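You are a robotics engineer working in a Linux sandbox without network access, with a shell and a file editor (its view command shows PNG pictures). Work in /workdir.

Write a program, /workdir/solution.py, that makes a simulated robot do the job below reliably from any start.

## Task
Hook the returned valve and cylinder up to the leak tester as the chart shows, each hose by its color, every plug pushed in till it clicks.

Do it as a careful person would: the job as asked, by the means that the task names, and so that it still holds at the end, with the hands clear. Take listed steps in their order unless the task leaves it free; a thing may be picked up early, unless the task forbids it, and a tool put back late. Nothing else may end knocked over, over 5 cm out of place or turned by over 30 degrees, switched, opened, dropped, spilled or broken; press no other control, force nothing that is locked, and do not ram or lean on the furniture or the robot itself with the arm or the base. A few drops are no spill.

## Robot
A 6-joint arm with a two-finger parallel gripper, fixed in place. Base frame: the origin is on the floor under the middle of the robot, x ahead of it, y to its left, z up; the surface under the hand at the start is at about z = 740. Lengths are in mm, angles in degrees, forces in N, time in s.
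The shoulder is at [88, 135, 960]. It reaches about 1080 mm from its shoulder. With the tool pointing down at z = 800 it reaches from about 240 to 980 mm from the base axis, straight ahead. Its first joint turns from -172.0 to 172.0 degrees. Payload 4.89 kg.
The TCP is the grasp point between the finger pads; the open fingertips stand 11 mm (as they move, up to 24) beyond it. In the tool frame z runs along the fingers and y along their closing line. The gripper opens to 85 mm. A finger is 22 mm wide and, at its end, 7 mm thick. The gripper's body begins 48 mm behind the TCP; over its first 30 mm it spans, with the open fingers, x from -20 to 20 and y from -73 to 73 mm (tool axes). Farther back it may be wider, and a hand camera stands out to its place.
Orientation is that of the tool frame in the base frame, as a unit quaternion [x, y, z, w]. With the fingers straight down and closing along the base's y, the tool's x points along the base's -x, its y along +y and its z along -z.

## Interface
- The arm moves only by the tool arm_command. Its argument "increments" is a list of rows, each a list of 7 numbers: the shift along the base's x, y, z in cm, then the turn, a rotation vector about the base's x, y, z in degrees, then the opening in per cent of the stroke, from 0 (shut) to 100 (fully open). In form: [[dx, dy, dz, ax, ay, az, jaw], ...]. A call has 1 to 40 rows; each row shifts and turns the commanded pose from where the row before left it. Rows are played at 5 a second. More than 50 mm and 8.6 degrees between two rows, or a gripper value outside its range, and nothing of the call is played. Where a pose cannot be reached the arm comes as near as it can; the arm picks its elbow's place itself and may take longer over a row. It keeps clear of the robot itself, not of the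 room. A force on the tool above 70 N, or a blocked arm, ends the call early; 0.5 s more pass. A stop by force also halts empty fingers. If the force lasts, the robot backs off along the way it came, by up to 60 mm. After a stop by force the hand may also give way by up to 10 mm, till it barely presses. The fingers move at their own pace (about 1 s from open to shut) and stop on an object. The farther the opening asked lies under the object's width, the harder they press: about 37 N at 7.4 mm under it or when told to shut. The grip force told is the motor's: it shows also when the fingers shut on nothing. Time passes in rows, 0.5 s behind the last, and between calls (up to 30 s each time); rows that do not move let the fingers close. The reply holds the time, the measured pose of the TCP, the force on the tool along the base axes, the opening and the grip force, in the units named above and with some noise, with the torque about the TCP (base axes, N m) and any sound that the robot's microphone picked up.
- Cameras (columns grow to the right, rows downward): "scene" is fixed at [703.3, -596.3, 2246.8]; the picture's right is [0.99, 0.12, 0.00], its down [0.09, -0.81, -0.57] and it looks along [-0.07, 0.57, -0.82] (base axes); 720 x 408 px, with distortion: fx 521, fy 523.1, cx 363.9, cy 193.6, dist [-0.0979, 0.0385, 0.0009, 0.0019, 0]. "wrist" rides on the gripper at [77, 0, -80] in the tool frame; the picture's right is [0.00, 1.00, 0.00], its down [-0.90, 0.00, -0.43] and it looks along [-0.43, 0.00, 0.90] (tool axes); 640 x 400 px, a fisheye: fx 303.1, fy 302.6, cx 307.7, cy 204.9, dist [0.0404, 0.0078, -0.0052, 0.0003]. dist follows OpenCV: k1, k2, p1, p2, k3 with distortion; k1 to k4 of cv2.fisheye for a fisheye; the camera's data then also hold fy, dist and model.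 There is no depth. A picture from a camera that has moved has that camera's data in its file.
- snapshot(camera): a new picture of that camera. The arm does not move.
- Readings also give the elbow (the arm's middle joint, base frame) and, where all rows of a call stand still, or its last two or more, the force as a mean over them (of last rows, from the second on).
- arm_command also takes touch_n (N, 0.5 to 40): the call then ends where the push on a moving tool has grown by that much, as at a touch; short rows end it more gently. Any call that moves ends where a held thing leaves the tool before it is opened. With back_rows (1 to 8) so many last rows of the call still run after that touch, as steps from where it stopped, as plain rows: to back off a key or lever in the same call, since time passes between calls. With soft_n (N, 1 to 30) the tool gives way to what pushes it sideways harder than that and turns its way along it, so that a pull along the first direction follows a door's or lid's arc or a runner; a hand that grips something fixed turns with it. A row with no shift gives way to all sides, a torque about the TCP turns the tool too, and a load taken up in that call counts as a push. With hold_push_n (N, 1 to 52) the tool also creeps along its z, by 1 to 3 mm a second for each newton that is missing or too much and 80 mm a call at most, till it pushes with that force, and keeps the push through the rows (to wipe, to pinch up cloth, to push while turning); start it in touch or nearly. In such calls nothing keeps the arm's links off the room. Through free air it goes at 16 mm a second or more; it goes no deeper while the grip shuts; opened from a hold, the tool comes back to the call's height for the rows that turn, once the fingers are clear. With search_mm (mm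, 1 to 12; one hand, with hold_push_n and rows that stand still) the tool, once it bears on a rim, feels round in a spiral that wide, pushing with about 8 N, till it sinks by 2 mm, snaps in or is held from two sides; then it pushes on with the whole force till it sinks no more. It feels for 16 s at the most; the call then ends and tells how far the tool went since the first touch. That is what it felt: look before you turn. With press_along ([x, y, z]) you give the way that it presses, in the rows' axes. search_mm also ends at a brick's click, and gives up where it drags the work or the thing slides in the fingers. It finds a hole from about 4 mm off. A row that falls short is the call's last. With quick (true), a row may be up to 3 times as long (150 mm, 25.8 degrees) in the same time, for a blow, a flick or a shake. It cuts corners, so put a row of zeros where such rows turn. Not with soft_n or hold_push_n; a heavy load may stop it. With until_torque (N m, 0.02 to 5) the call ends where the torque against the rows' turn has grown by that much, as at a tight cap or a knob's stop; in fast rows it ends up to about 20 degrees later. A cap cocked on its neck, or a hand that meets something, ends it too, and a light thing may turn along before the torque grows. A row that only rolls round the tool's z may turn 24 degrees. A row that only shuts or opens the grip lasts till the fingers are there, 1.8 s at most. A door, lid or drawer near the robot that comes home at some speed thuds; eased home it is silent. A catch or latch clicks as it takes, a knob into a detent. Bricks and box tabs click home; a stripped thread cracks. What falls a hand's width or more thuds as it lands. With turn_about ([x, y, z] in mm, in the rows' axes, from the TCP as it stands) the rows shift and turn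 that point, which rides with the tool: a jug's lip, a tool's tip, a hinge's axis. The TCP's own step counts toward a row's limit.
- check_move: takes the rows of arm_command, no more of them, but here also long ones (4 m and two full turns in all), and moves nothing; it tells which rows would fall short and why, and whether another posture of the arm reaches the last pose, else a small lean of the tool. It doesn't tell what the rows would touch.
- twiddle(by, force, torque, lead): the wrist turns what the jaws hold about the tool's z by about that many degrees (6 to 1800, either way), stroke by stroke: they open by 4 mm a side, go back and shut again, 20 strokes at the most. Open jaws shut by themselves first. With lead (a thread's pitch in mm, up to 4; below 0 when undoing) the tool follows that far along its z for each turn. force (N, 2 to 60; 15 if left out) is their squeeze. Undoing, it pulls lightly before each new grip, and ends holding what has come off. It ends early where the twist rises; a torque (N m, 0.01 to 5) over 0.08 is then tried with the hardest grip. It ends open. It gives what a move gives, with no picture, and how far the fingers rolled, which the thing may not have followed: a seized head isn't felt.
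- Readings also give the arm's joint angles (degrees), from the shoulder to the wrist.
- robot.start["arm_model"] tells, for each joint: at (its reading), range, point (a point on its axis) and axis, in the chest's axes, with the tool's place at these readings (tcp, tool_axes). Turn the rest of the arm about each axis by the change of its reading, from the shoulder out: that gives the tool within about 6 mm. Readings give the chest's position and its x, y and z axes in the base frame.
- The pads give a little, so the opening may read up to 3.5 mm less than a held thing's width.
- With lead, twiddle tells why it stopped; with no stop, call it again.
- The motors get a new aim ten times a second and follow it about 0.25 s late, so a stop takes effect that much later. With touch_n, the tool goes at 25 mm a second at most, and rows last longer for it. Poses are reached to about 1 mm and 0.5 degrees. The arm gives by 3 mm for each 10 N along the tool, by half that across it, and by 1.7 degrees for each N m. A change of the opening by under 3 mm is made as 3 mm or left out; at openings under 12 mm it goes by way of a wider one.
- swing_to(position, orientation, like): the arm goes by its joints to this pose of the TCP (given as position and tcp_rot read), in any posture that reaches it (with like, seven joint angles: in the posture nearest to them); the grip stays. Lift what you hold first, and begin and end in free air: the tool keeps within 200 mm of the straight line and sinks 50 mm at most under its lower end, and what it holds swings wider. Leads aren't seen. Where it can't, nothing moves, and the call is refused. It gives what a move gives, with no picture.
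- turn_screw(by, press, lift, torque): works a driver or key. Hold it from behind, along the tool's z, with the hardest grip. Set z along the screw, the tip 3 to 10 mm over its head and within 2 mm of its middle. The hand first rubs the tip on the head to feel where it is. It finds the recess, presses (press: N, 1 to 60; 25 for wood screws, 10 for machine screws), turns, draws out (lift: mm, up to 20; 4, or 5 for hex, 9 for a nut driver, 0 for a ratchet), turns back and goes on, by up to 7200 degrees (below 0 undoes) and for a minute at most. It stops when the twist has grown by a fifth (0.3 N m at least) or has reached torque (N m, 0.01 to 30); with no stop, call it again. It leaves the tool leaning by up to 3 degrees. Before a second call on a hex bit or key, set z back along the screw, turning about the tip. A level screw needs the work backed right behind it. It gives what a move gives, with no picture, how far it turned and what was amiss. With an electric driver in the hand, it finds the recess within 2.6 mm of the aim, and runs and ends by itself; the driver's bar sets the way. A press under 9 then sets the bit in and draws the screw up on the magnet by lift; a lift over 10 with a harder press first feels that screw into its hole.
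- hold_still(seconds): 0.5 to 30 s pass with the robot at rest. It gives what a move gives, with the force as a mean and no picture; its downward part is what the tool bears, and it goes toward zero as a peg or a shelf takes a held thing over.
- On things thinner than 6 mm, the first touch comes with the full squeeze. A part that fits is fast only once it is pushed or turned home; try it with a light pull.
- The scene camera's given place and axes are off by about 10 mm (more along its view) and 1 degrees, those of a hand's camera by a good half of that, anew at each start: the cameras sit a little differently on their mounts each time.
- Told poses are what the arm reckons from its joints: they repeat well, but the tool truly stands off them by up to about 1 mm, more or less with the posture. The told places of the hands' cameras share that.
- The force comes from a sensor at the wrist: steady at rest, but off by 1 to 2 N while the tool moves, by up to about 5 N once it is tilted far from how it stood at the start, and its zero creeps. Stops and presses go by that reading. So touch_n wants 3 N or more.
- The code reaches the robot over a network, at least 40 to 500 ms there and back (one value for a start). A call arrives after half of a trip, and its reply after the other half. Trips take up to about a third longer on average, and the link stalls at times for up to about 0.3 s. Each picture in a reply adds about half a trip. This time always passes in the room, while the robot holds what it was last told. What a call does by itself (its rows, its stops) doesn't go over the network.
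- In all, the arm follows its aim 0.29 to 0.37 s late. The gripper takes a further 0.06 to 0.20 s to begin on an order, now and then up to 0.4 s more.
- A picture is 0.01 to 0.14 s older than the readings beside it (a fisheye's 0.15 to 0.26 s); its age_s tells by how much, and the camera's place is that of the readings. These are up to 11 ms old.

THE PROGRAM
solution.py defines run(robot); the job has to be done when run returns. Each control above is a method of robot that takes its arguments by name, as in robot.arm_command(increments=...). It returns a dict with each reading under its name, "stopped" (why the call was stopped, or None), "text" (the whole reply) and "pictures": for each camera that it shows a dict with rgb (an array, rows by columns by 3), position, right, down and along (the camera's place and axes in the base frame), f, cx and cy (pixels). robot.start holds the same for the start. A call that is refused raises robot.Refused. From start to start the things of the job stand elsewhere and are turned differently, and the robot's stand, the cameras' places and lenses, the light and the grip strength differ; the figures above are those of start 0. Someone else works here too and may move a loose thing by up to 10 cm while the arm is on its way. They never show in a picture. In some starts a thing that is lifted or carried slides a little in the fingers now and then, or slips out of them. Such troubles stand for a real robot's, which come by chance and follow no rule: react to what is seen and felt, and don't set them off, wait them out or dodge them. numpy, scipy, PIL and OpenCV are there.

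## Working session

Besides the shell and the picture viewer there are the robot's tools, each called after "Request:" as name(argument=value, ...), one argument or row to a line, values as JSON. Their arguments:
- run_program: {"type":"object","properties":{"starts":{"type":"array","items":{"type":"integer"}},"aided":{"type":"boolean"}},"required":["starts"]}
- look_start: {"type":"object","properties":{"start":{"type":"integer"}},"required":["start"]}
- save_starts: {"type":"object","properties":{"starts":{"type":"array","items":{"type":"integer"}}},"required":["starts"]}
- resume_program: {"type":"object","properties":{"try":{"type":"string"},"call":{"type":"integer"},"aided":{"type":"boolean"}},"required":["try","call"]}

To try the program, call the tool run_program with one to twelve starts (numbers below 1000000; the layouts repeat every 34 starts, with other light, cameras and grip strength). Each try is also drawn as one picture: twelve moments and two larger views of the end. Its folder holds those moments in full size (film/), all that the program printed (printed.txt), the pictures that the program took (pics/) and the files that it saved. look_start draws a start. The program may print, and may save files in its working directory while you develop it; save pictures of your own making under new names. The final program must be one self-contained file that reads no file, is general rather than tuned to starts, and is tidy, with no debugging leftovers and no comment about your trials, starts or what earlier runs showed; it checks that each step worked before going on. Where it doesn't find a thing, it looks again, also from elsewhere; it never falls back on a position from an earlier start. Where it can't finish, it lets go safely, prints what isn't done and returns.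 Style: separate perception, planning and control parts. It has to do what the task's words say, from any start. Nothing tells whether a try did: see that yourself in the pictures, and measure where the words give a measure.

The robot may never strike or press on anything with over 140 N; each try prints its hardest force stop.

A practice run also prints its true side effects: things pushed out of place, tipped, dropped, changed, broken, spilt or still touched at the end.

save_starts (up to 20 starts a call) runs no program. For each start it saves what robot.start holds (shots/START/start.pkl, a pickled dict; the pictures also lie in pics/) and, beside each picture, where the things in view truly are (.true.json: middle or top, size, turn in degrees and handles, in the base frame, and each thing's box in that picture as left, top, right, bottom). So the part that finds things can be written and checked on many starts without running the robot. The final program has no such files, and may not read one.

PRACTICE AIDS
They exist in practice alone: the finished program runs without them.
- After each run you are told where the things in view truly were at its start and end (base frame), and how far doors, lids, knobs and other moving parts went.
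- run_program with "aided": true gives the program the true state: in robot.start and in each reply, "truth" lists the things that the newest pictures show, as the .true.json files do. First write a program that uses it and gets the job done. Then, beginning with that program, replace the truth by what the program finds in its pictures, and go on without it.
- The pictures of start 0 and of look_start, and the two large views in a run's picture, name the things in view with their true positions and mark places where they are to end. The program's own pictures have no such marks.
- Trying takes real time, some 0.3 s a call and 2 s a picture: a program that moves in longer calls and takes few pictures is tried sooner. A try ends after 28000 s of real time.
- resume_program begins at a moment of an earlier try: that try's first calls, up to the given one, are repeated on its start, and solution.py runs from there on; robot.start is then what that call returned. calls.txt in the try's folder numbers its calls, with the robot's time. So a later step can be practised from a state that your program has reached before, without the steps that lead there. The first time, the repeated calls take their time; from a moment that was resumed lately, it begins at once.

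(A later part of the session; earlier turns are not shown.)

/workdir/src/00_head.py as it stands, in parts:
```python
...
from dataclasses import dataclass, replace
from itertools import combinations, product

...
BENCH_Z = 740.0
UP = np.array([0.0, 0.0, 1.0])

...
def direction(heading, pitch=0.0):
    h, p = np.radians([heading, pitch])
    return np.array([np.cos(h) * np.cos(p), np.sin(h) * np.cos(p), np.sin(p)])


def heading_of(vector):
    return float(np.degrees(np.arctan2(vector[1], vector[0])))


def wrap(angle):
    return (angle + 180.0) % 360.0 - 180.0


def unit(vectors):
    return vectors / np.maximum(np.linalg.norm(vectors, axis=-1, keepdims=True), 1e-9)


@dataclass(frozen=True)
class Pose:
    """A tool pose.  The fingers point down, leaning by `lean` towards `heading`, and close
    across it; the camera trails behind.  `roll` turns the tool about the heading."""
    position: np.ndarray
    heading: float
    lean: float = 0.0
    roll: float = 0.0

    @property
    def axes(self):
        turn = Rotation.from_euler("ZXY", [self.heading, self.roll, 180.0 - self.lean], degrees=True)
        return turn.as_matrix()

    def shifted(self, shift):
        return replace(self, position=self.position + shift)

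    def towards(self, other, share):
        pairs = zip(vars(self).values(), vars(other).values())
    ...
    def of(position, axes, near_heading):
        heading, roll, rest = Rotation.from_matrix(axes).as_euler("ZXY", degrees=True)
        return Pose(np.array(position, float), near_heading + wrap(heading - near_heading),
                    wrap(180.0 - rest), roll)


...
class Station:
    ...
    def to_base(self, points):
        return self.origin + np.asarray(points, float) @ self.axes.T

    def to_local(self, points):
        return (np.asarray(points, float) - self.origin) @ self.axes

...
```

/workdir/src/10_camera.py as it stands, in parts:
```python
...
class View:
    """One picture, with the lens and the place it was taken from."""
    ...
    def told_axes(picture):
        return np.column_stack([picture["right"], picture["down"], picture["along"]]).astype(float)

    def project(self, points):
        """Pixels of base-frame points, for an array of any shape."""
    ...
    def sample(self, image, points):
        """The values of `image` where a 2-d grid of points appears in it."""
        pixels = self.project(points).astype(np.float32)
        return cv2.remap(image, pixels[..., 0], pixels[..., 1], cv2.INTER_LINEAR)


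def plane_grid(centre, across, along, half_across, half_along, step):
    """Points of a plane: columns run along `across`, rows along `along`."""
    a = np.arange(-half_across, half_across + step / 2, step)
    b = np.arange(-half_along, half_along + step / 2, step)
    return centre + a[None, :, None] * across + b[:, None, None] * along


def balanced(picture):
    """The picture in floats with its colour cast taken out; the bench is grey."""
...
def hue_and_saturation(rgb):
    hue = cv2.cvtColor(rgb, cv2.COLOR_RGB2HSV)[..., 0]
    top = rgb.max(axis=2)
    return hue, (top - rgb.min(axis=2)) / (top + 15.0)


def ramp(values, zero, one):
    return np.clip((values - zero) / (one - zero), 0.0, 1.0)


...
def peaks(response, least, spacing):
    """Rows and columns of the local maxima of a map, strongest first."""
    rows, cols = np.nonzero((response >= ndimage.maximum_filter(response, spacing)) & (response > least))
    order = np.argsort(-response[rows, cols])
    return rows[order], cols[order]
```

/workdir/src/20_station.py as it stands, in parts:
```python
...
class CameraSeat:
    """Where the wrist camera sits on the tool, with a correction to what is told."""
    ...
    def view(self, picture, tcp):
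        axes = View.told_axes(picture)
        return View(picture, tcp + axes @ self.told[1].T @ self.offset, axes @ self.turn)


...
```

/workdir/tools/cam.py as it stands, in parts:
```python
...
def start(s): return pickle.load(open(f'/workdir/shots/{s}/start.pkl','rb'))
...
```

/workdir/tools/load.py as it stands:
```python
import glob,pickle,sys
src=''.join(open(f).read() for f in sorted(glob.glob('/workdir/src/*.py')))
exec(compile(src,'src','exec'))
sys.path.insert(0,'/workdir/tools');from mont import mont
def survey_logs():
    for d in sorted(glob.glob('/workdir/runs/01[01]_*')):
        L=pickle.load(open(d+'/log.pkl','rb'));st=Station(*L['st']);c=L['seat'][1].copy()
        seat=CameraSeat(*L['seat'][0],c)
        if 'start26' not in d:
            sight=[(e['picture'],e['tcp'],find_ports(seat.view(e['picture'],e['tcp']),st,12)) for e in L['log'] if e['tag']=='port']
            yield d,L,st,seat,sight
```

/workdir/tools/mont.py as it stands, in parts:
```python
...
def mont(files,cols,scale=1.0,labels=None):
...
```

View /workdir/v/a.png

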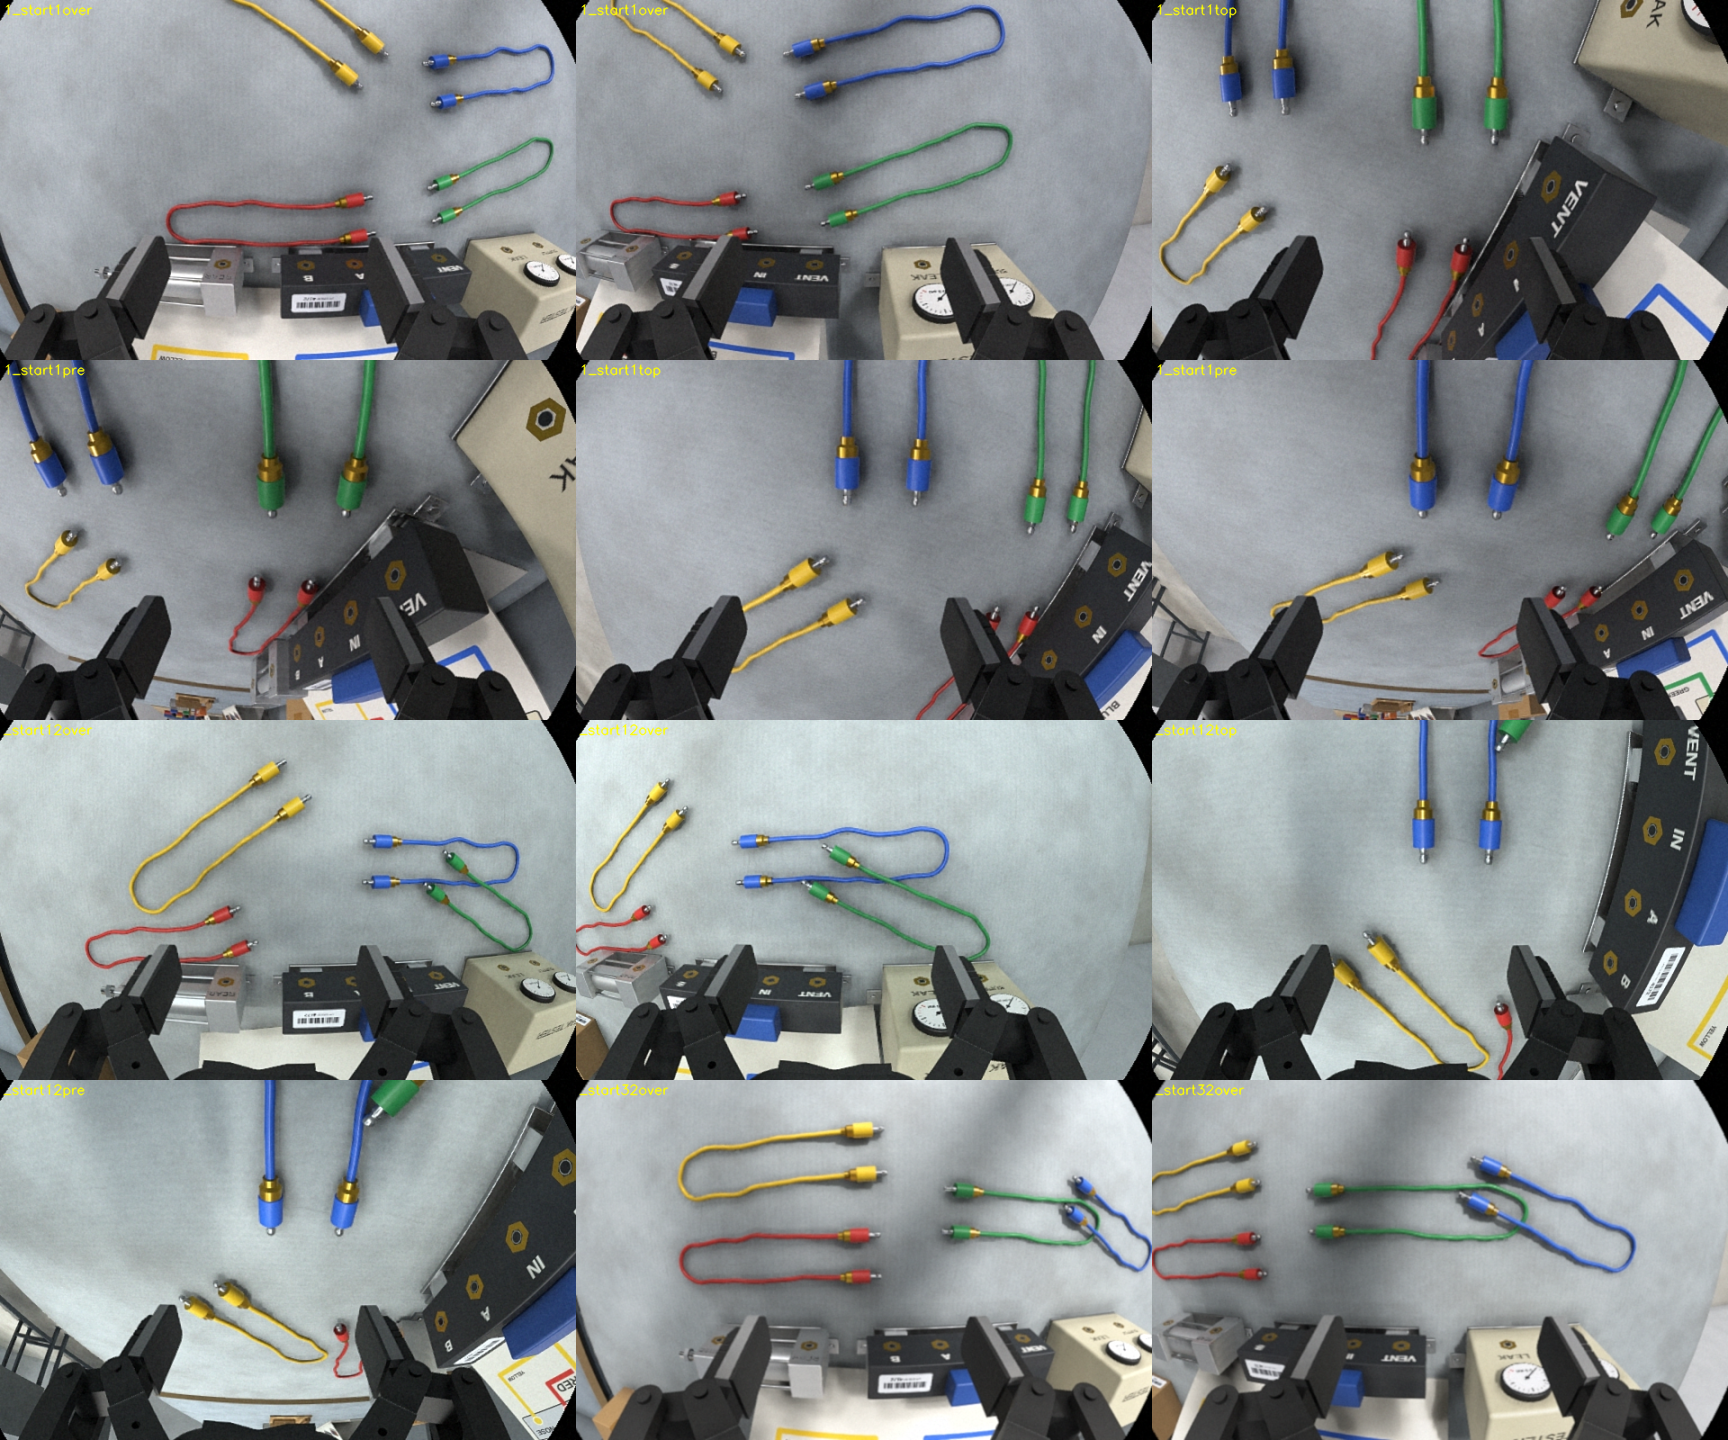

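```bash
cd /workdir && ls runs/00[789]_start2/*.pkl && cat > /tmp/a.py <<'E'
exec(open('tools/load.py').read())
ims=[];lab=[]
for f in sorted(glob.glob('runs/00[789]_start2/r*_snap_wrist.pkl')):
    L=pickle.load(open(f,'rb'))
    ims.append(L['pictures']['wrist']['rgb'][...,::-1].copy());lab.append(f[5:-15])
print(len(ims))
cv2.imwrite('v/a.png',mont(ims[:12],3,0.9,lab))
E
python3 /tmp/a.py
```

```text
runs/007_start2/r000_start.pkl
runs/007_start2/r001_go.pkl
runs/007_start2/r002_snap_wrist.pkl
runs/007_start2/r003_go.pkl
runs/007_start2/r004_snap_wrist.pkl
runs/007_start2/r005_grip.pkl
runs/007_start2/r006_snap_wrist.pkl
runs/007_start2/r007_go.pkl
runs/007_start2/r008_snap_wrist.pkl
runs/007_start2/r009_go.pkl
runs/007_start2/r010_snap_wrist.pkl
runs/007_start2/r011_snap_scene.pkl
runs/007_start2/r012_go.pkl
runs/007_start2/r013_go.pkl
runs/007_start2/r014_snap_wrist.pkl
runs/007_start2/r015_in2.pkl
runs/007_start2/r016_in0.pkl
runs/007_start2/r017_in-2.pkl
runs/007_start2/r018_in-4.pkl
runs/007_start2/r019_in-6.pkl
runs/007_start2/r020_in-8.pkl
runs/007_start2/r021_in-10.pkl
runs/007_start2/r022_in-12.pkl
runs/007_start2/r023_in-14.pkl
runs/007_start2/r024_in-16.pkl
runs/007_start2/r025_in-18.pkl
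runs/007_start2/r026_in-20.pkl
runs/007_start2/r027_snap_wrist.pkl
runs/007_start2/r028_snap_scene.pkl
runs/008_start2/r000_start.pkl
runs/008_start2/r001_go.pkl
runs/008_start2/r002_go.pkl
runs/008_start2/r003_go.pkl
runs/008_start2/r004_go.pkl
runs/008_start2/r005_go.pkl
runs/008_start2/r006_go.pkl
runs/008_start2/r007_snap_wrist.pkl
runs/008_start2/r008_go.pkl
runs/008_start2/r009_go.pkl
runs/008_start2/r010_go.pkl
runs/008_start2/r011_go.pkl
runs/008_start2/r012_go.pkl
runs/008_start2/r013_go.pkl
runs/008_start2/r014_snap_wrist.pkl
runs/008_start2/r015_go.pkl
runs/008_start2/r016_go.pkl
runs/008_start2/r017_go.pkl
runs/008_start2/r018_go.pkl
runs/008_start2/r019_go.pkl
runs/008_start2/r020_go.pkl
runs/008_start2/r021_snap_wrist.pkl
runs/008_start2/r022_go.pkl
runs/008_start2/r023_go.pkl
runs/008_start2/r024_go.pkl
runs/008_start2/r025_go.pkl
runs/008_start2/r026_go.pkl
runs/008_start2/r027_go.pkl
runs/008_start2/r028_snap_wrist.pkl
runs/008_start2/r029_go.pkl
runs/008_start2/r030_go.pkl
runs/008_start2/r031_go.pkl
runs/008_start2/r032_go.pkl
runs/008_start2/r033_go.pkl
runs/008_start2/r034_snap_wrist.pkl
runs/008_start2/r035_go.pkl
runs/008_start2/r036_go.pkl
runs/008_start2/r037_go.pkl
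runs/008_start2/r038_go.pkl
runs/008_start2/r039_go.pkl
runs/008_start2/r040_snap_wrist.pkl
runs/008_start2/r041_go.pkl
runs/008_start2/r042_go.pkl
runs/008_start2/r043_go.pkl
runs/008_start2/r044_go.pkl
runs/008_start2/r045_go.pkl
runs/008_start2/r046_snap_wrist.pkl
runs/008_start2/r047_go.pkl
runs/008_start2/r048_go.pkl
runs/008_start2/r049_go.pkl
runs/008_start2/r050_go.pkl
runs/008_start2/r051_go.pkl
runs/008_start2/r052_go.pkl
runs/008_start2/r053_snap_wrist.pkl
runs/008_start2/r054_go.pkl
runs/008_start2/r055_go.pkl
runs/008_start2/r056_go.pkl
runs/008_start2/r057_go.pkl
runs/008_start2/r058_go.pkl
runs/008_start2/r059_snap_wrist.pkl
runs/008_start2/r060_go.pkl
runs/008_start2/r061_go.pkl
runs/008_start2/r062_go.pkl
runs/008_start2/r063_go.pkl
runs/008_start2/r064_go.pkl
runs/008_start2/r065_go.pkl
runs/008_start2/r066_snap_wrist.pkl
runs/008_start2/r067_go.pkl
runs/008_start2/r068_go.pkl
runs/008_start2/r069_go.pkl
runs/008_start2/r070_go.pkl
runs/008_start2/r071_go.pkl
runs/008_start2/r072_snap_wrist.pkl
runs/008_start2/r073_go.pkl
runs/008_start2/r074_go.pkl
runs/008_start2/r075_go.pkl
runs/008_start2/r076_go.pkl
runs/008_start2/r077_go.pkl
runs/008_start2/r078_go.pkl
runs/008_start2/r079_snap_wrist.pkl
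runs/008_start2/r080_go.pkl
runs/008_start2/r081_go.pkl
runs/008_start2/r082_go.pkl
runs/008_start2/r083_go.pkl
runs/008_start2/r084_go.pkl
runs/008_start2/r085_snap_wrist.pkl
runs/008_start2/r086_go.pkl
runs/008_start2/r087_go.pkl
runs/008_start2/r088_go.pkl
runs/008_start2/r089_go.pkl
runs/008_start2/r090_go.pkl
runs/008_start2/r091_snap_wrist.pkl
runs/008_start2/r092_go.pkl
runs/008_start2/r093_go.pkl
runs/008_start2/r094_go.pkl
runs/008_start2/r095_go.pkl
runs/008_start2/r096_go.pkl
runs/008_start2/r097_go.pkl
runs/008_start2/r098_snap_wrist.pkl
runs/008_start2/r099_go.pkl
runs/008_start2/r100_go.pkl
runs/008_start2/r101_go.pkl
runs/008_start2/r102_go.pkl
runs/008_start2/r103_go.pkl
runs/008_start2/r104_go.pkl
runs/008_start2/r105_snap_wrist.pkl
runs/008_start2/r106_go.pkl
runs/008_start2/r107_go.pkl
runs/008_start2/r108_go.pkl
runs/008_start2/r109_go.pkl
runs/008_start2/r110_go.pkl
runs/008_start2/r111_go.pkl
runs/008_start2/r112_snap_wrist.pkl
runs/009_start2/r000_start.pkl
runs/009_start2/r001_go.pkl
runs/009_start2/r002_snap_wrist.pkl
runs/009_start2/r003_.pkl
runs/009_start2/r004_snap_wrist.pkl
runs/009_start2/r005_.pkl
runs/009_start2/r006_.pkl
runs/009_start2/r007_.pkl
runs/009_start2/r008_.pkl
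runs/009_start2/r009_.pkl
runs/009_start2/r010_.pkl
runs/009_start2/r011_.pkl
runs/009_start2/r012_snap_wrist.pkl
runs/009_start2/r013_.pkl
runs/009_start2/r014_.pkl
runs/009_start2/r015_.pkl
runs/009_start2/r016_.pkl
runs/009_start2/r017_snap_wrist.pkl
runs/009_start2/r018_.pkl
runs/009_start2/r019_snap_wrist.pkl
runs/009_start2/r020_go.pkl
runs/009_start2/r021_.pkl
runs/009_start2/r022_snap_wrist.pkl
runs/009_start2/r023_.pkl
runs/009_start2/r024_go.pkl
runs/009_start2/r025_.pkl
runs/009_start2/r026_snap_wrist.pkl
runs/009_start2/r027_.pkl
runs/009_start2/r028_.pkl
runs/009_start2/r029_.pkl
runs/009_start2/r030_.pkl
runs/009_start2/r031_.pkl
runs/009_start2/r032_.pkl
runs/009_start2/r033_.pkl
runs/009_start2/r034_.pkl
runs/009_start2/r035_snap_wrist.pkl
runs/009_start2/r036_.pkl
runs/009_start2/r037_go.pkl
runs/009_start2/r038_.pkl
runs/009_start2/r039_snap_wrist.pkl
runs/009_start2/r040_.pkl
runs/009_start2/r041_.pkl
runs/009_start2/r042_.pkl
runs/009_start2/r043_.pkl
runs/009_start2/r044_.pkl
runs/009_start2/r045_.pkl
runs/009_start2/r046_snap_wrist.pkl
runs/009_start2/r047_.pkl
runs/009_start2/r048_go.pkl
runs/009_start2/r049_snap_wrist.pkl
runs/009_start2/r050_snap_scene.pkl
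35
```

View /workdir/v/a.png

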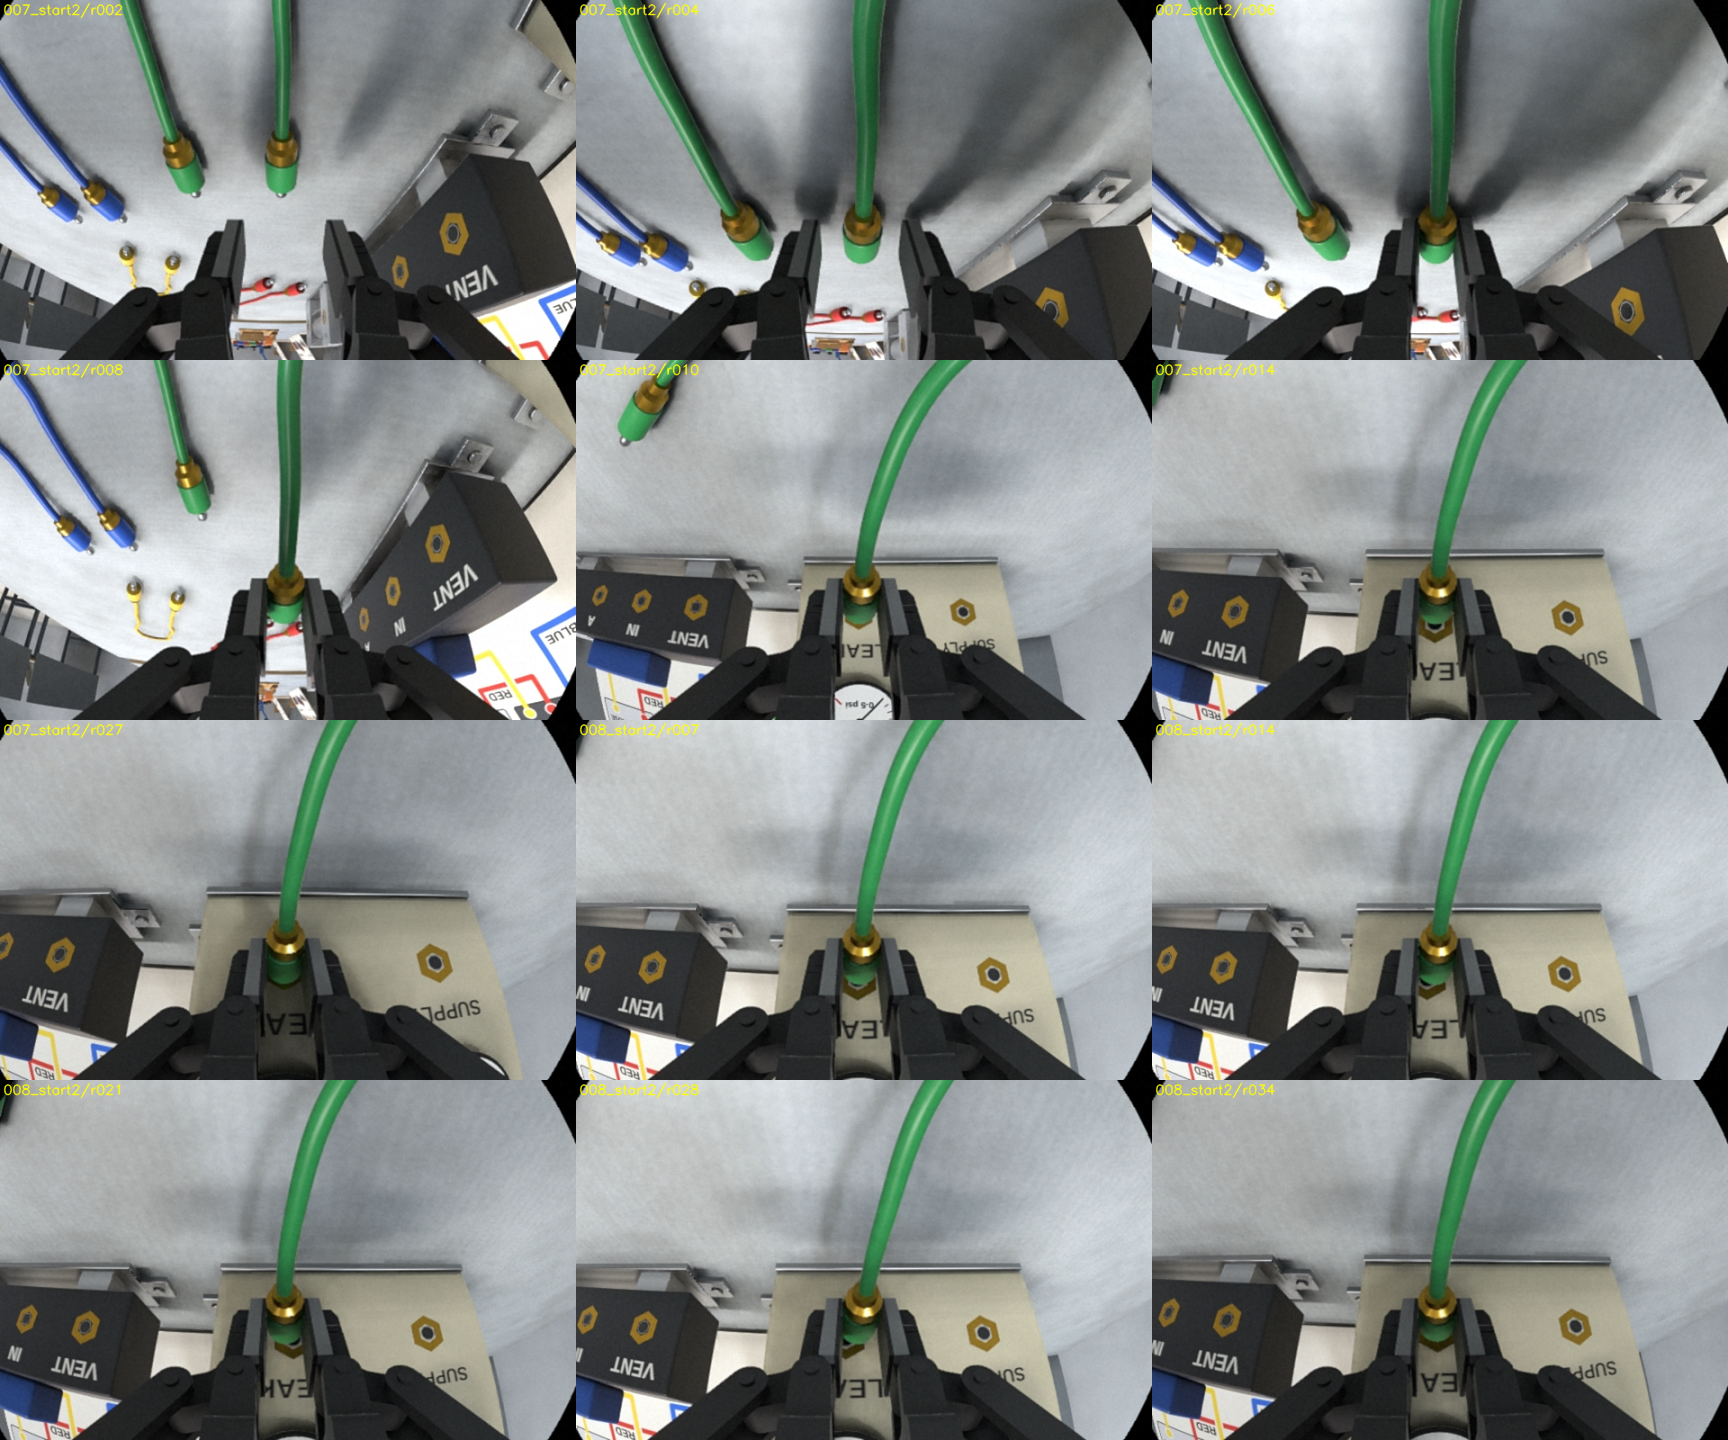

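```bash
cd /workdir && cat > /tmp/a.py <<'E'
exec(open('tools/load.py').read())
HUES={"red":2,"yellow":44,"green":134,"blue":-136}
ims=[];lab=[]
for d,L,st,seat,sight in survey_logs():
    for e in L['log']:
        if e['tag']=='top' and len(ims)<48:
            v=seat.view(e['picture'],e['tcp'])
            P=[t for t in e['truth'] if 'plug' in t['name']]
            t=min(P,key=lambda t:np.linalg.norm(np.array(t['centre'])[:2]-e['tcp'][:2]+40*direction(Pose.of(e['tcp'],e['axes'],0).heading)[:2]))
            h=Pose.of(e['tcp'],e['axes'],0).heading
            g=plane_grid(np.array(t['centre']),direction(h),direction(h-90),40,16,0.25)
            rgb=balanced(e['picture']);hue,sat=hue_and_saturation(rgb)
            a=v.sample(e['picture']['rgb'],g)[...,::-1]
            b=v.sample(sat,g);b=np.repeat((np.clip(b,0,1)*255).astype(np.uint8)[...,None],3,2)
            ims+= [a.copy(),b];lab+=[d[-7:],'']
cv2.imwrite('v/a.png',mont(ims[:36],6,1,lab))
E
python3 /tmp/a.py
```

```text
(no output)
```

View /workdir/v/a.png

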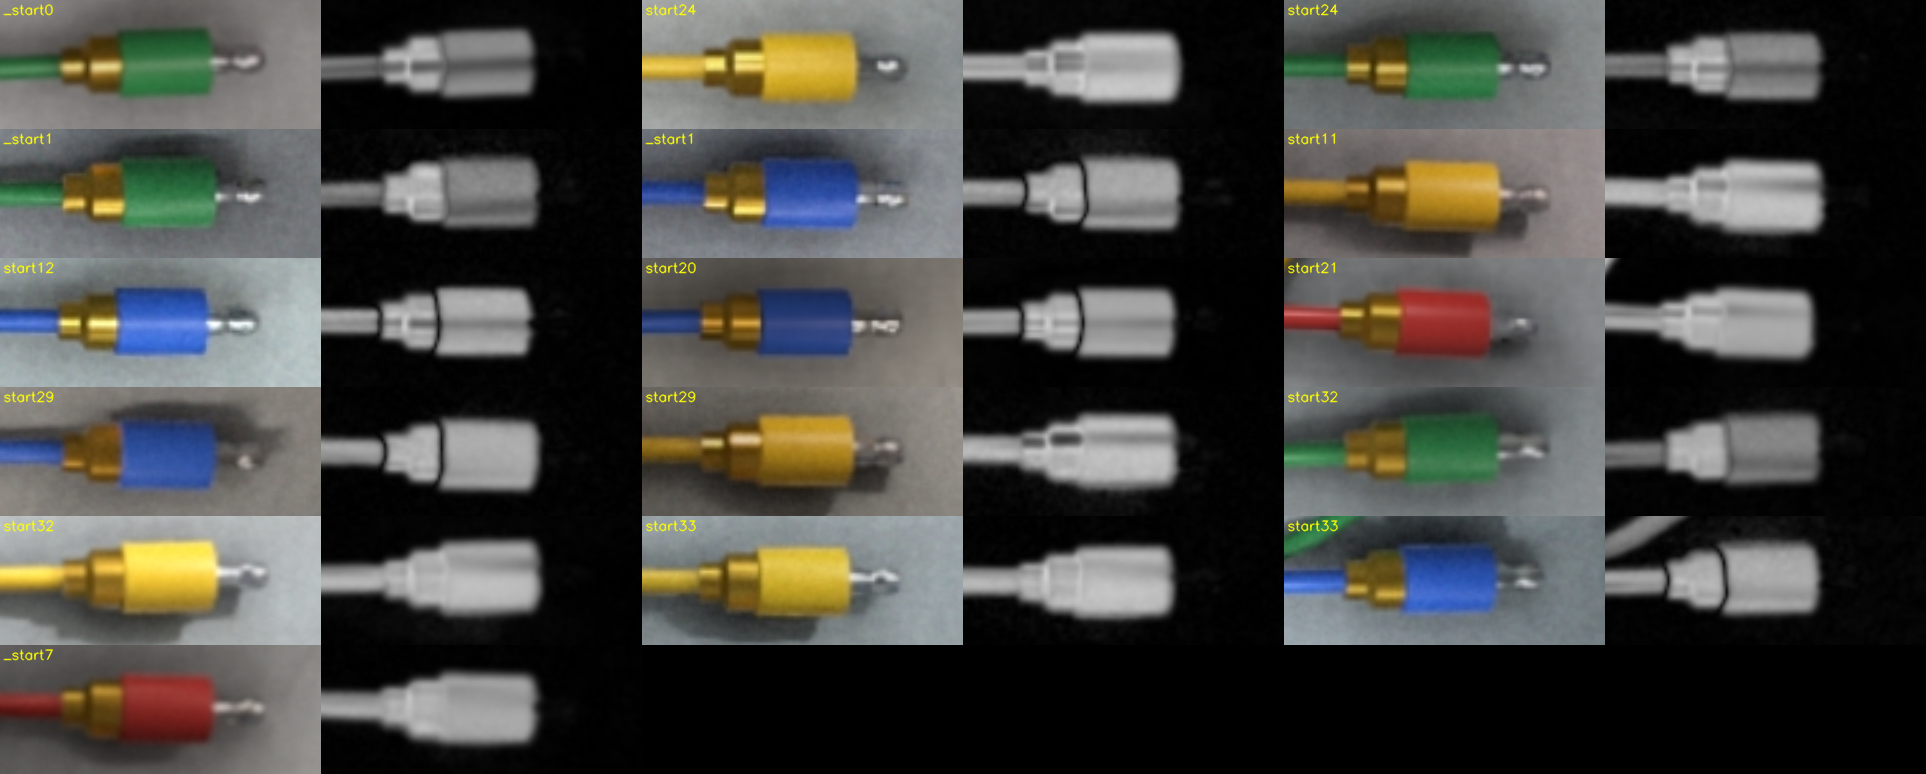

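```bash
cd /workdir && python3 - <<'E'
import re
s=open('src/00_head.py').read()
s=s.replace('from itertools import combinations, product','from functools import cached_property\nfrom itertools import combinations, product')
s=s.replace('UP = np.array([0.0, 0.0, 1.0])','''HUES = {"red": 2.0, "yellow": 42.0, "green": 134.0, "blue": -136.0}
UP = np.array([0.0, 0.0, 1.0])

SLEEVE_RADIUS = 8.5
NIPPLE_END = 25.0       # ahead of the sleeve's middle
LATCHED_GAP = 12.0      # from the sleeve's middle to the port's face''')
s=s.replace('''@dataclass(frozen=True)
class Station:''','''@dataclass(frozen=True)
class Plug:
    """A hose's plug: the middle of its sleeve and the way that its nipple points."""
    colour: str
    centre: np.ndarray
    heading: float
    pitch: float = 0.0

    @property
    def axes(self):
        return Rotation.from_euler("ZY", [self.heading, -self.pitch], degrees=True).as_matrix()

    def point(self, along):
        return self.centre + np.multiply.outer(along, direction(self.heading, self.pitch))


@dataclass(frozen=True)
class Station:''')
open('src/00_head.py','w').write(s)
s=open('src/10_camera.py').read()
s=s.replace('''        return cv2.remap(image, pixels[..., 0], pixels[..., 1], cv2.INTER_LINEAR)
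''','''        return cv2.remap(image, pixels[..., 0], pixels[..., 1], cv2.INTER_LINEAR)

    @cached_property
    def tints(self):
        """For each hose colour, how surely each pixel has it.  Brass counts as yellow."""
        hue, saturation = hue_and_saturation(balanced(self.picture))
        return {colour: ramp(np.abs(wrap(hue - HUES[colour])), 28.0 + 20 * wide, 14.0 + 20 * wide)
                * ramp(saturation, *levels)
                for colour, wide, levels in (("red", 0, (0.2, 0.45)), ("yellow", 0, (0.25, 0.5)),
                                             ("green", 1, (0.12, 0.3)), ("blue", 1, (0.2, 0.42)))}
''')
open('src/10_camera.py','w').write(s)
E
cat > src/30_plugs.py <<'E'
# ======================================================================================
# Perception: plugs
# ======================================================================================

# The coloured parts of a plug along its axis: from, to, radius, whether it is brass.
PLUG_PARTS = ((-11.0, 11.0, SLEEVE_RADIUS, False), (-17.5, -11.0, 7.0, True),
              (-25.0, -17.5, 4.75, True), (-55.0, -25.0, 3.0, False))
RIM = np.array([direction(angle)[[2, 0, 1]] for angle in range(0, 360, 15)])

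# How far a fit may move a plug: along, across, up (mm), heading and pitch (degrees).
ON_BENCH = np.array([20.0, 20.0, 1.0, 30.0, 3.0])
ANYWHERE = np.array([20.0, 20.0, 8.0, 30.0, 10.0])
IN_HAND = np.array([3.0, 0.7, 5.0, 0.7, 15.0])


def part_distances(view, plug, pixels):
    """Signed distances in pixels from the outline of each part of a plug."""
    rim = RIM @ plug.axes.T
    corners = view.project(np.array([plug.point(np.array([back, front]))[:, None] + radius * rim
                                     for back, front, radius, _ in PLUG_PARTS]))
    distances = []
    for points in corners.reshape(len(PLUG_PARTS), -1, 2):
        hull = points[cv2.convexHull(points.astype(np.float32), returnPoints=False)[:, 0]]
        normals = unit((np.roll(hull, -1, axis=0) - hull)[:, ::-1] * [1, -1])
        distances.append((normals @ pixels.T - (normals * hull).sum(axis=1)[:, None]).max(axis=0))
    return np.array(distances)


class PlugPatch:
    """The pixels of a view round a plug, to be compared with drawings of that plug."""

    def __init__(self, view, plug, margin, blur):
        self.view = view
        scale = view.focal[0] / np.linalg.norm(plug.centre - view.position)
        self.blur = np.hypot(blur * scale, 0.8)
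        size = np.array(view.picture["rgb"].shape[1::-1])
        middle, half = view.project(plug.centre), (32 + margin) * scale * 1.3
        low, high = (np.clip(middle + side * half, 0, size - 1).astype(int) for side in (-1, 1))
        pixels = np.mgrid[low[0]:high[0] + 1:max(int(self.blur), 1),
                          low[1]:high[1] + 1:max(int(self.blur), 1)].reshape(2, -1).T
        self.pixels = pixels[part_distances(view, plug, pixels)[:3].min(axis=0) < margin * scale]
        cols, rows = (self.pixels - low).T
        tint = {colour: cv2.GaussianBlur(image[low[1]:high[1] + 1, low[0]:high[0] + 1], (0, 0),
                                         blur * scale + 0.3)[rows, cols]
                for colour, image in view.tints.items()}
        self.seen = np.array([tint[plug.colour], tint["yellow"]])
        self.weight = 1.0 - ramp(sum(tint[c] for c in tint if c not in (plug.colour, "yellow")), 0.1, 0.5)

    def draw(self, plug):
        """How much of the hose's colour and of brass each pixel would have."""
        covers = ramp(part_distances(self.view, plug, self.pixels), 1.4 * self.blur, -1.4 * self.blur)
        if plug.colour == "yellow":
            return np.tile(covers.max(axis=0), (2, 1))
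        eye = (self.view.position - plug.centre) @ plug.axes[:, 0]
        drawing = np.zeros_like(self.seen)
        for k in np.argsort([-abs(np.clip(eye, back, front) - eye) for back, front, *_ in PLUG_PARTS]):
            drawing = drawing * (1.0 - covers[k])
            drawing[int(PLUG_PARTS[k][3])] += covers[k]
        return drawing

    def errors(self, plug):
        return ((self.draw(plug) - self.seen) * self.weight).ravel()

    def likeness(self, plug):
        """From 0 to 1, how well the drawing and the picture overlap."""
        drawing = self.draw(plug)
        return np.minimum(drawing, self.seen).sum() / max(np.maximum(drawing, self.seen).sum(), 1.0)


def fit_plug(views, guess, freedom):
    """The plug near `guess` that suits the views best, and its worst likeness among them."""
    def moved(v):
        v = v * freedom
        return Plug(guess.colour, guess.centre + guess.axes @ v[:3], guess.heading + v[3], guess.pitch + v[4])

    solution = np.zeros(5)
    for margin, blur in ((9.0, 2.0), (4.0, 0.7), (3.0, 0.0)):
        patches = [PlugPatch(view, moved(solution), margin, blur) for view in views]
        solution = least_squares(lambda v: np.concatenate([p.errors(moved(v)) for p in patches] + [v]),
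                                 solution, max_nfev=15, ftol=1e-3, x_scale=1 / freedom).x
    plug = moved(solution)
    return plug, min(patch.likeness(plug) for patch in patches)


def find_plugs(view, colour, grid):
    """The plugs of a colour that a view shows about a level grid of 1 mm, with their likeness."""
    tint = view.sample(view.tints[colour], grid)
    rows, cols = peaks(cv2.GaussianBlur(tint, (0, 0), 5.0), 0.68, 15)
    found = []
    for centre in grid[rows[:16], cols[:16]]:
        patch = PlugPatch(view, Plug(colour, centre, 0.0), 24.0, 1.5)
        turns = [Plug(colour, centre, heading) for heading in range(-180, 180, 15)]
        guess = min(turns, key=lambda plug: np.sum(patch.errors(plug) ** 2))
        found.append(fit_plug([view], guess, ON_BENCH))
    return found


E
cat > /tmp/a.py <<'E'
exec(open('tools/load.py').read())
import time
def truth_plugs(T):
    out=[]
    for t in T:
        if 'plug' in t['name']:
            c=t['name'].split()[0];p=np.array(t['centre'])
            H=[np.array(h['corners']) for h in T if h['name']==c+' air hose']
            hd=np.nan
            if H:
                dd=abs(np.linalg.norm(H[0]-p,axis=1)-23)
                if dd.min()<3: hd=heading_of(p-H[0][np.argmin(dd)])
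            out.append((c,p,hd,t['tilt']))
    return out
good=[];bad=[];n=0;t0=time.time()
for d,L,st,seat,sight in survey_logs():
    grid=plane_grid(st.to_base([-220,0,8.5]),st.axes[:,0],st.axes[:,1],225,480,1.0)
    grid[...,2]=st.origin[2]+8.5
    for e in L['log']:
        if e['tag']!='over':continue
        v=seat.view(e['picture'],e['tcp']);T=truth_plugs(e['truth']);n+=1
        for c in HUES:
            F=find_plugs(v,c,grid)
            for p,s in F:
                m=[(np.linalg.norm(p.centre[:2]-t[1][:2]),t) for t in T if t[0]==c]
                m=min(m,key=lambda a:a[0]) if m else (99,None)
                if m[0]<10: good.append((s,m[0],wrap(p.heading-m[1][2]),c,d[-7:],st.to_local(p.centre).round()))
                else: bad.append((round(s,2),c,d[-7:],st.to_local(p.centre).round(),round(m[0])))
print((time.time()-t0)/n,len(good),len(bad))
g=np.array([x[:3] for x in good]);print(np.nanpercentile(abs(g),[5,50,90,99],axis=0).round(2))
for x in sorted(good,key=lambda x:x[0])[:14]:print(np.round(x[:3],2),x[3:])
print([ (np.round(x[:3],2),x[3:]) for x in good if abs(x[2])>12])
for x in sorted(bad,key=lambda x:-x[0])[:12]:print(x)
E
python3 /tmp/a.py
```

```text
0.8202686991010394 225 33
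[[0.74 0.31 0.08]
 [0.85 1.12 0.95]
 [0.91 2.3  2.43]
 [0.93 4.01 5.71]]
[  0.57   2.88 -14.17] ('green', 'start29', array([-19., -41.,   8.]))
[  0.57   8.58 177.18] ('yellow', 'start19', array([-237., -196.,    9.]))
[ 0.66  0.81 -5.5 ] ('red', '_start1', array([-17., -17.,   8.]))
[ 0.71  1.03 -1.39] ('blue', 'start33', array([-82., 113.,   8.]))
[0.71 3.75 2.18] ('blue', '_start7', array([-191.,  198.,    8.]))
[ 0.72  1.26 -0.22] ('yellow', 'start19', array([-239., -189.,    9.]))
[0.72 1.59 2.7 ] ('blue', 'start32', array([-209.,  195.,    8.]))
[0.73 0.57 0.25] ('yellow', 'start19', array([-239., -188.,    9.]))
[ 0.73  1.71 -1.52] ('green', 'start19', array([-80., 126.,   8.]))
[ 0.73  1.06 -0.06] ('blue', 'start11', array([-246.,   72.,    8.]))
[ 0.74  2.87 -0.94] ('green', '_start7', array([-63., 147.,   8.]))
[ 0.74  2.89 -5.77] ('blue', '_start7', array([-229.,  224.,    8.]))
[ 0.74  2.7  -0.14] ('green', '_start7', array([-14., 141.,   8.]))
[0.75 2.34 2.48] ('blue', 'start32', array([-165.,  183.,    8.]))
[(array([  0.57,   8.58, 177.18]), ('yellow', 'start19', array([-237., -196.,    9.]))), (array([  0.57,   2.88, -14.17]), ('green', 'start29', array([-19., -41.,   8.])))]
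(np.float64(0.72), 'yellow', 'start23', array([-116., -104.,    8.]), 89)
(np.float64(0.7), 'yellow', 'start23', array([-93., -85.,   8.]), 74)
(np.float64(0.69), 'yellow', 'start23', array([-91., -78.,   8.]), 68)
(np.float64(0.67), 'blue', 'start32', array([-124.,  419.,    9.]), 241)
(np.float64(0.64), 'red', 'start32', array([ -92., -382.,    9.]), 254)
(np.float64(0.62), 'yellow', 'start18', array([-203., -197.,    8.]), 95)
(np.float64(0.6), 'yellow', 'start18', array([-202., -206.,    8.]), 104)
(np.float64(0.6), 'yellow', 'start18', array([-203., -183.,    8.]), 82)
(np.float64(0.6), 'yellow', 'start18', array([-202., -200.,    8.]), 98)
(np.float64(0.56), 'blue', '_start7', array([-177.,  267.,    8.]), 69)
(np.float64(0.55), 'blue', '_start7', array([-172.,  279.,    8.]), 81)
(np.float64(0.5), 'blue', '_start7', array([-171.,  280.,    8.]), 83)
```

```bash
cd /workdir && cat > tools/truth.py <<'E'
def truth_plugs(T):
    out=[]
    for t in T or []:
        if 'plug' in t['name']:
            c=t['name'].split()[0];p=np.array(t['centre'])
            H=[np.array(h['corners']) for h in T if h['name']==c+' air hose']
            hd=np.nan
            if H:
                dd=abs(np.linalg.norm(H[0]-p,axis=1)-23)
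                if dd.min()<3: hd=heading_of(p-H[0][np.argmin(dd)])
            out.append((c,p,hd,t['tilt']))
    return out
def overlay(view,plug,k=4,half=45):
    m=np.round(view.project(plug.centre)).astype(int)
    im=cv2.copyMakeBorder(view.picture['rgb'][...,::-1],200,200,200,200,0)
    m=np.clip(m,-100,700)
    im=cv2.resize(im[m[1]+200-half:m[1]+200+half,m[0]+200-half:m[0]+200+half],None,fx=k,fy=k,interpolation=cv2.INTER_CUBIC)
    rim=RIM@plug.axes.T
    for b,f,r,_ in PLUG_PARTS:
        pts=view.project(plug.point(np.array([b,f]))[:,None]+r*rim).reshape(-1,2)
        h=cv2.convexHull(((pts-m+half+.5)*k).astype(np.float32)).astype(np.int32)
        cv2.polylines(im,[h],True,(255,0,255),1,cv2.LINE_AA)
    return im
E
echo "exec(open('/workdir/tools/truth.py').read())" >> tools/load.py
cat > /tmp/a.py <<'E'
exec(open('tools/load.py').read())
import time
for d,L,st,seat,sight in survey_logs():
    E=L['log']
    for e,f in zip(E,E[1:]):
        if e['tag']!='top':continue
        V=[seat.view(x['picture'],x['tcp']) for x in (e,f)]
        h=Pose.of(e['tcp'],e['axes'],0).heading
        c,p,hd,tilt=min(truth_plugs(e['truth']),key=lambda t:np.linalg.norm(t[1][:2]-e['tcp'][:2]+40*direction(h)[:2]))
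        t0=time.time()
        q,s=fit_plug(V,Plug(c,p+[3,-3,2],h+8),ANYWHERE)
        print(d[-7:],c,(q.centre-p).round(1),'z over station',round(q.centre[2]-st.origin[2],1),round(wrap(q.heading-hd),1),round(q.pitch,1),90-tilt,round(s,2),round(time.time()-t0,2))
ims=[];lab=[]
for f in sorted(glob.glob('runs/00[789]_start2/r*_snap_wrist.pkl'))[2:]:
    L=pickle.load(open(f,'rb'));pic=L['pictures']['wrist'];R=np.array(L['tcp_R']);tcp=np.array(L['tcp_p'])
    S=pickle.load(open('shots/2/start.pkl','rb'));R0=Rotation.from_quat(S['tcp_rot']).as_matrix();p0=S['pictures']['wrist']
    seat=CameraSeat((p0['position']-np.array(S['position']))@R0,R0.T@View.told_axes(p0),[-4.08,2.3,5.6,-0.01,0.4,-0.3])
    v=seat.view(pic,tcp);P=Pose.of(tcp,R,0)
    g=Plug('green',tcp+21.7*R[:,2]+2*direction(P.heading),P.heading)
    q,s=fit_plug([v],g,IN_HAND)
    c,p,hd,tilt=min(truth_plugs(L['truth']),key=lambda t:np.linalg.norm(t[1]-g.centre))
    print(f[5:-15],'moved',((q.centre-g.centre)@g.axes).round(1),'err',((q.centre-p)@g.axes).round(1),round(q.pitch,1),tilt,round(s,2))
    ims.append(overlay(v,q,3));lab.append(f[5:8]+f[-19:-15])
cv2.imwrite('v/a.png',mont(ims[::2],6,1,lab[::2]))
E
python3 /tmp/a.py
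```

```text
_start0 green [0.5 0.1 0.4] z over station 8.6 1.8 -0.5 0 0.89 0.2
start24 yellow [-0.1  0.8  0.4] z over station 8.6 -0.1 -1.6 0 0.95 0.2
start24 green [ 0.5 -0.4  0.8] z over station 9.0 -0.3 -0.5 0 0.91 0.18
_start1 green [ 0.6 -0.   1.4] z over station 8.6 0.9 -0.6 0 0.92 0.22
_start1 blue [ 0.5 -0.3  1. ] z over station 8.1 -0.7 0.3 0 0.9 0.19
start11 yellow [0.1 0.6 1.2] z over station 7.7 -1.2 -0.4 0 0.95 0.22
start12 blue [-0.5  0.4 -0.5] z over station 11.0 -0.3 -1.2 0 0.88 0.16
start20 blue [-0.4  0.3  0.2] z over station 9.1 -0.8 -0.7 0 0.88 0.17
start21 red [-0.6 -1.4 -1. ] z over station 10.4 -2.5 -5.0 3 0.92 0.18
start29 blue [ 0.4 -0.8  1. ] z over station 9.1 -1.3 0.4 0 0.89 0.18
start29 yellow [ 0.2 -0.6  0.9] z over station 8.9 0.3 -2.1 0 0.91 0.19
start32 green [0.7 0.2 1.2] z over station 8.6 1.8 -0.1 0 0.92 0.17
start32 yellow [-1.3 -0.3  1. ] z over station 8.4 1.4 -0.8 0 0.9 0.2
start33 yellow [ 1.1 -0.5  0.4] z over station 9.7 0.5 -2.5 0 0.91 0.18
start33 blue [ 0.4  0.5 -0.4] z over station 9.9 0.8 -3.8 3 0.88 0.16
_start7 red [-0.1 -0.1  1. ] z over station 9.0 -0.7 -2.2 0 0.87 0.16
007_start2/r006 moved [-1.4  0.3  0.7] err [-1.2  0.4  1.4] -0.8 90 0.84
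007_start2/r008 moved [ 2.2  0.4 -0.3] err [ 2.3  0.1 -0.2] 1.1 90 0.84
007_start2/r010 moved [-1.1  0.3  0.6] err [-1.2  0.1  0.7] -0.7 91 0.79
007_start2/r014 moved [-0.6  0.3  0.9] err [-0.9  0.1  1.3] 0.7 90 0.77
007_start2/r027 moved [-2.7  0.2  1.1] err [0.2 0.  1.3] 2.4 92 0.84
008_start2/r007 moved [-0.7  0.3  0.9] err [-0.8 -0.2  1.3] 1.6 92 0.77
008_start2/r014 moved [-0.9  0.1  1. ] err [-1.1 -0.4  1.4] 2.7 92 0.79
008_start2/r021 moved [-1.3  0.4  1.1] err [-1.2  0.1  2.1] 0.9 91 0.79
008_start2/r028 moved [0.2 0.1 0.5] err [-0.1 -0.5  1. ] 1.9 92 0.79
008_start2/r034 moved [-2.3  0.3  0.4] err [-1.8  0.1  0.9] -2.3 88 0.75
008_start2/r040 moved [-2.1  0.2  0.5] err [-1.3 -0.5  1.6] -0.8 89 0.78
008_start2/r046 moved [-2.3  0.3  0.4] err [-1.  -0.5  1.1] -0.8 90 0.78
008_start2/r053 moved [-2.4  0.3  0.5] err [-2.   0.2  1.1] -1.8 89 0.75
008_start2/r059 moved [-2.   0.3  0.7] err [-1.6 -0.3  1.2] 0.6 90 0.77
008_start2/r066 moved [-2.2  0.2 -0.4] err [-1. -0.  1.] -5.6 85 0.74
008_start2/r072 moved [-2.2  0.1 -0. ] err [-1.  -0.7  0.7] -5.1 85 0.78
008_start2/r079 moved [-2.2  0.1 -0.5] err [-0.6  0.1  0.4] -6.6 84 0.74
008_start2/r085 moved [-2.3  0.1 -0.3] err [-1.  -0.3  1.2] -6.2 84 0.79
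008_start2/r091 moved [-1.7  0.2 -0.1] err [-0.3  0.2  1.2] -4.2 85 0.77
008_start2/r098 moved [-1.7  0.3  0.3] err [-0.3 -0.5  0.3] 5.5 96 0.81
008_start2/r105 moved [-1.9  0.3  0.4] err [0.1 0.2 1.2] 10.5 101 0.79
008_start2/r112 moved [-2.5  0.2  0.6] err [-1.1 -0.   1.2] 17.7 108 0.79
009_start2/r002 moved [-1.1  0.3  0.9] err [-1.2 -0.   1.1] 0.1 90 0.75
009_start2/r004 moved [-0.9  0.2  0.9] err [-0.9  0.2  1. ] 0.2 90 0.75
009_start2/r012 moved [-1.4  0.1  1.3] err [-1.4 -0.3  1.3] 1.3 91 0.82
009_start2/r017 moved [-1.7  0.2  1.4] err [-1.5  0.2  1.9] 2.0 92 0.82
009_start2/r019 moved [-0.5 -0.   0.7] err [-0.3  0.   1.2] 1.4 92 0.79
009_start2/r022 moved [24.6  0.7 -0.9] err [4.5 0.3 0. ] 3.9 92 0.72
009_start2/r026 moved [40.6  1.3 -5.4] err [13.2  0.5 -3.7] 1.5 93 0.37
009_start2/r035 moved [40.3  1.5 -8. ] err [16.9  0.6 -5.6] 2.9 94 0.38
009_start2/r039 moved [-3.4  0.1  3. ] err [-0.7 -0.   0.6] 1.8 91 0.83
009_start2/r046 moved [-3.4  0.2  3.1] err [-0.6 -0.2  0.9] 1.0 90 0.83
009_start2/r049 moved [ -3.4  -0.5 -17.1] err [-3.3 -1.1 15. ] -27.0 90 0.38
```

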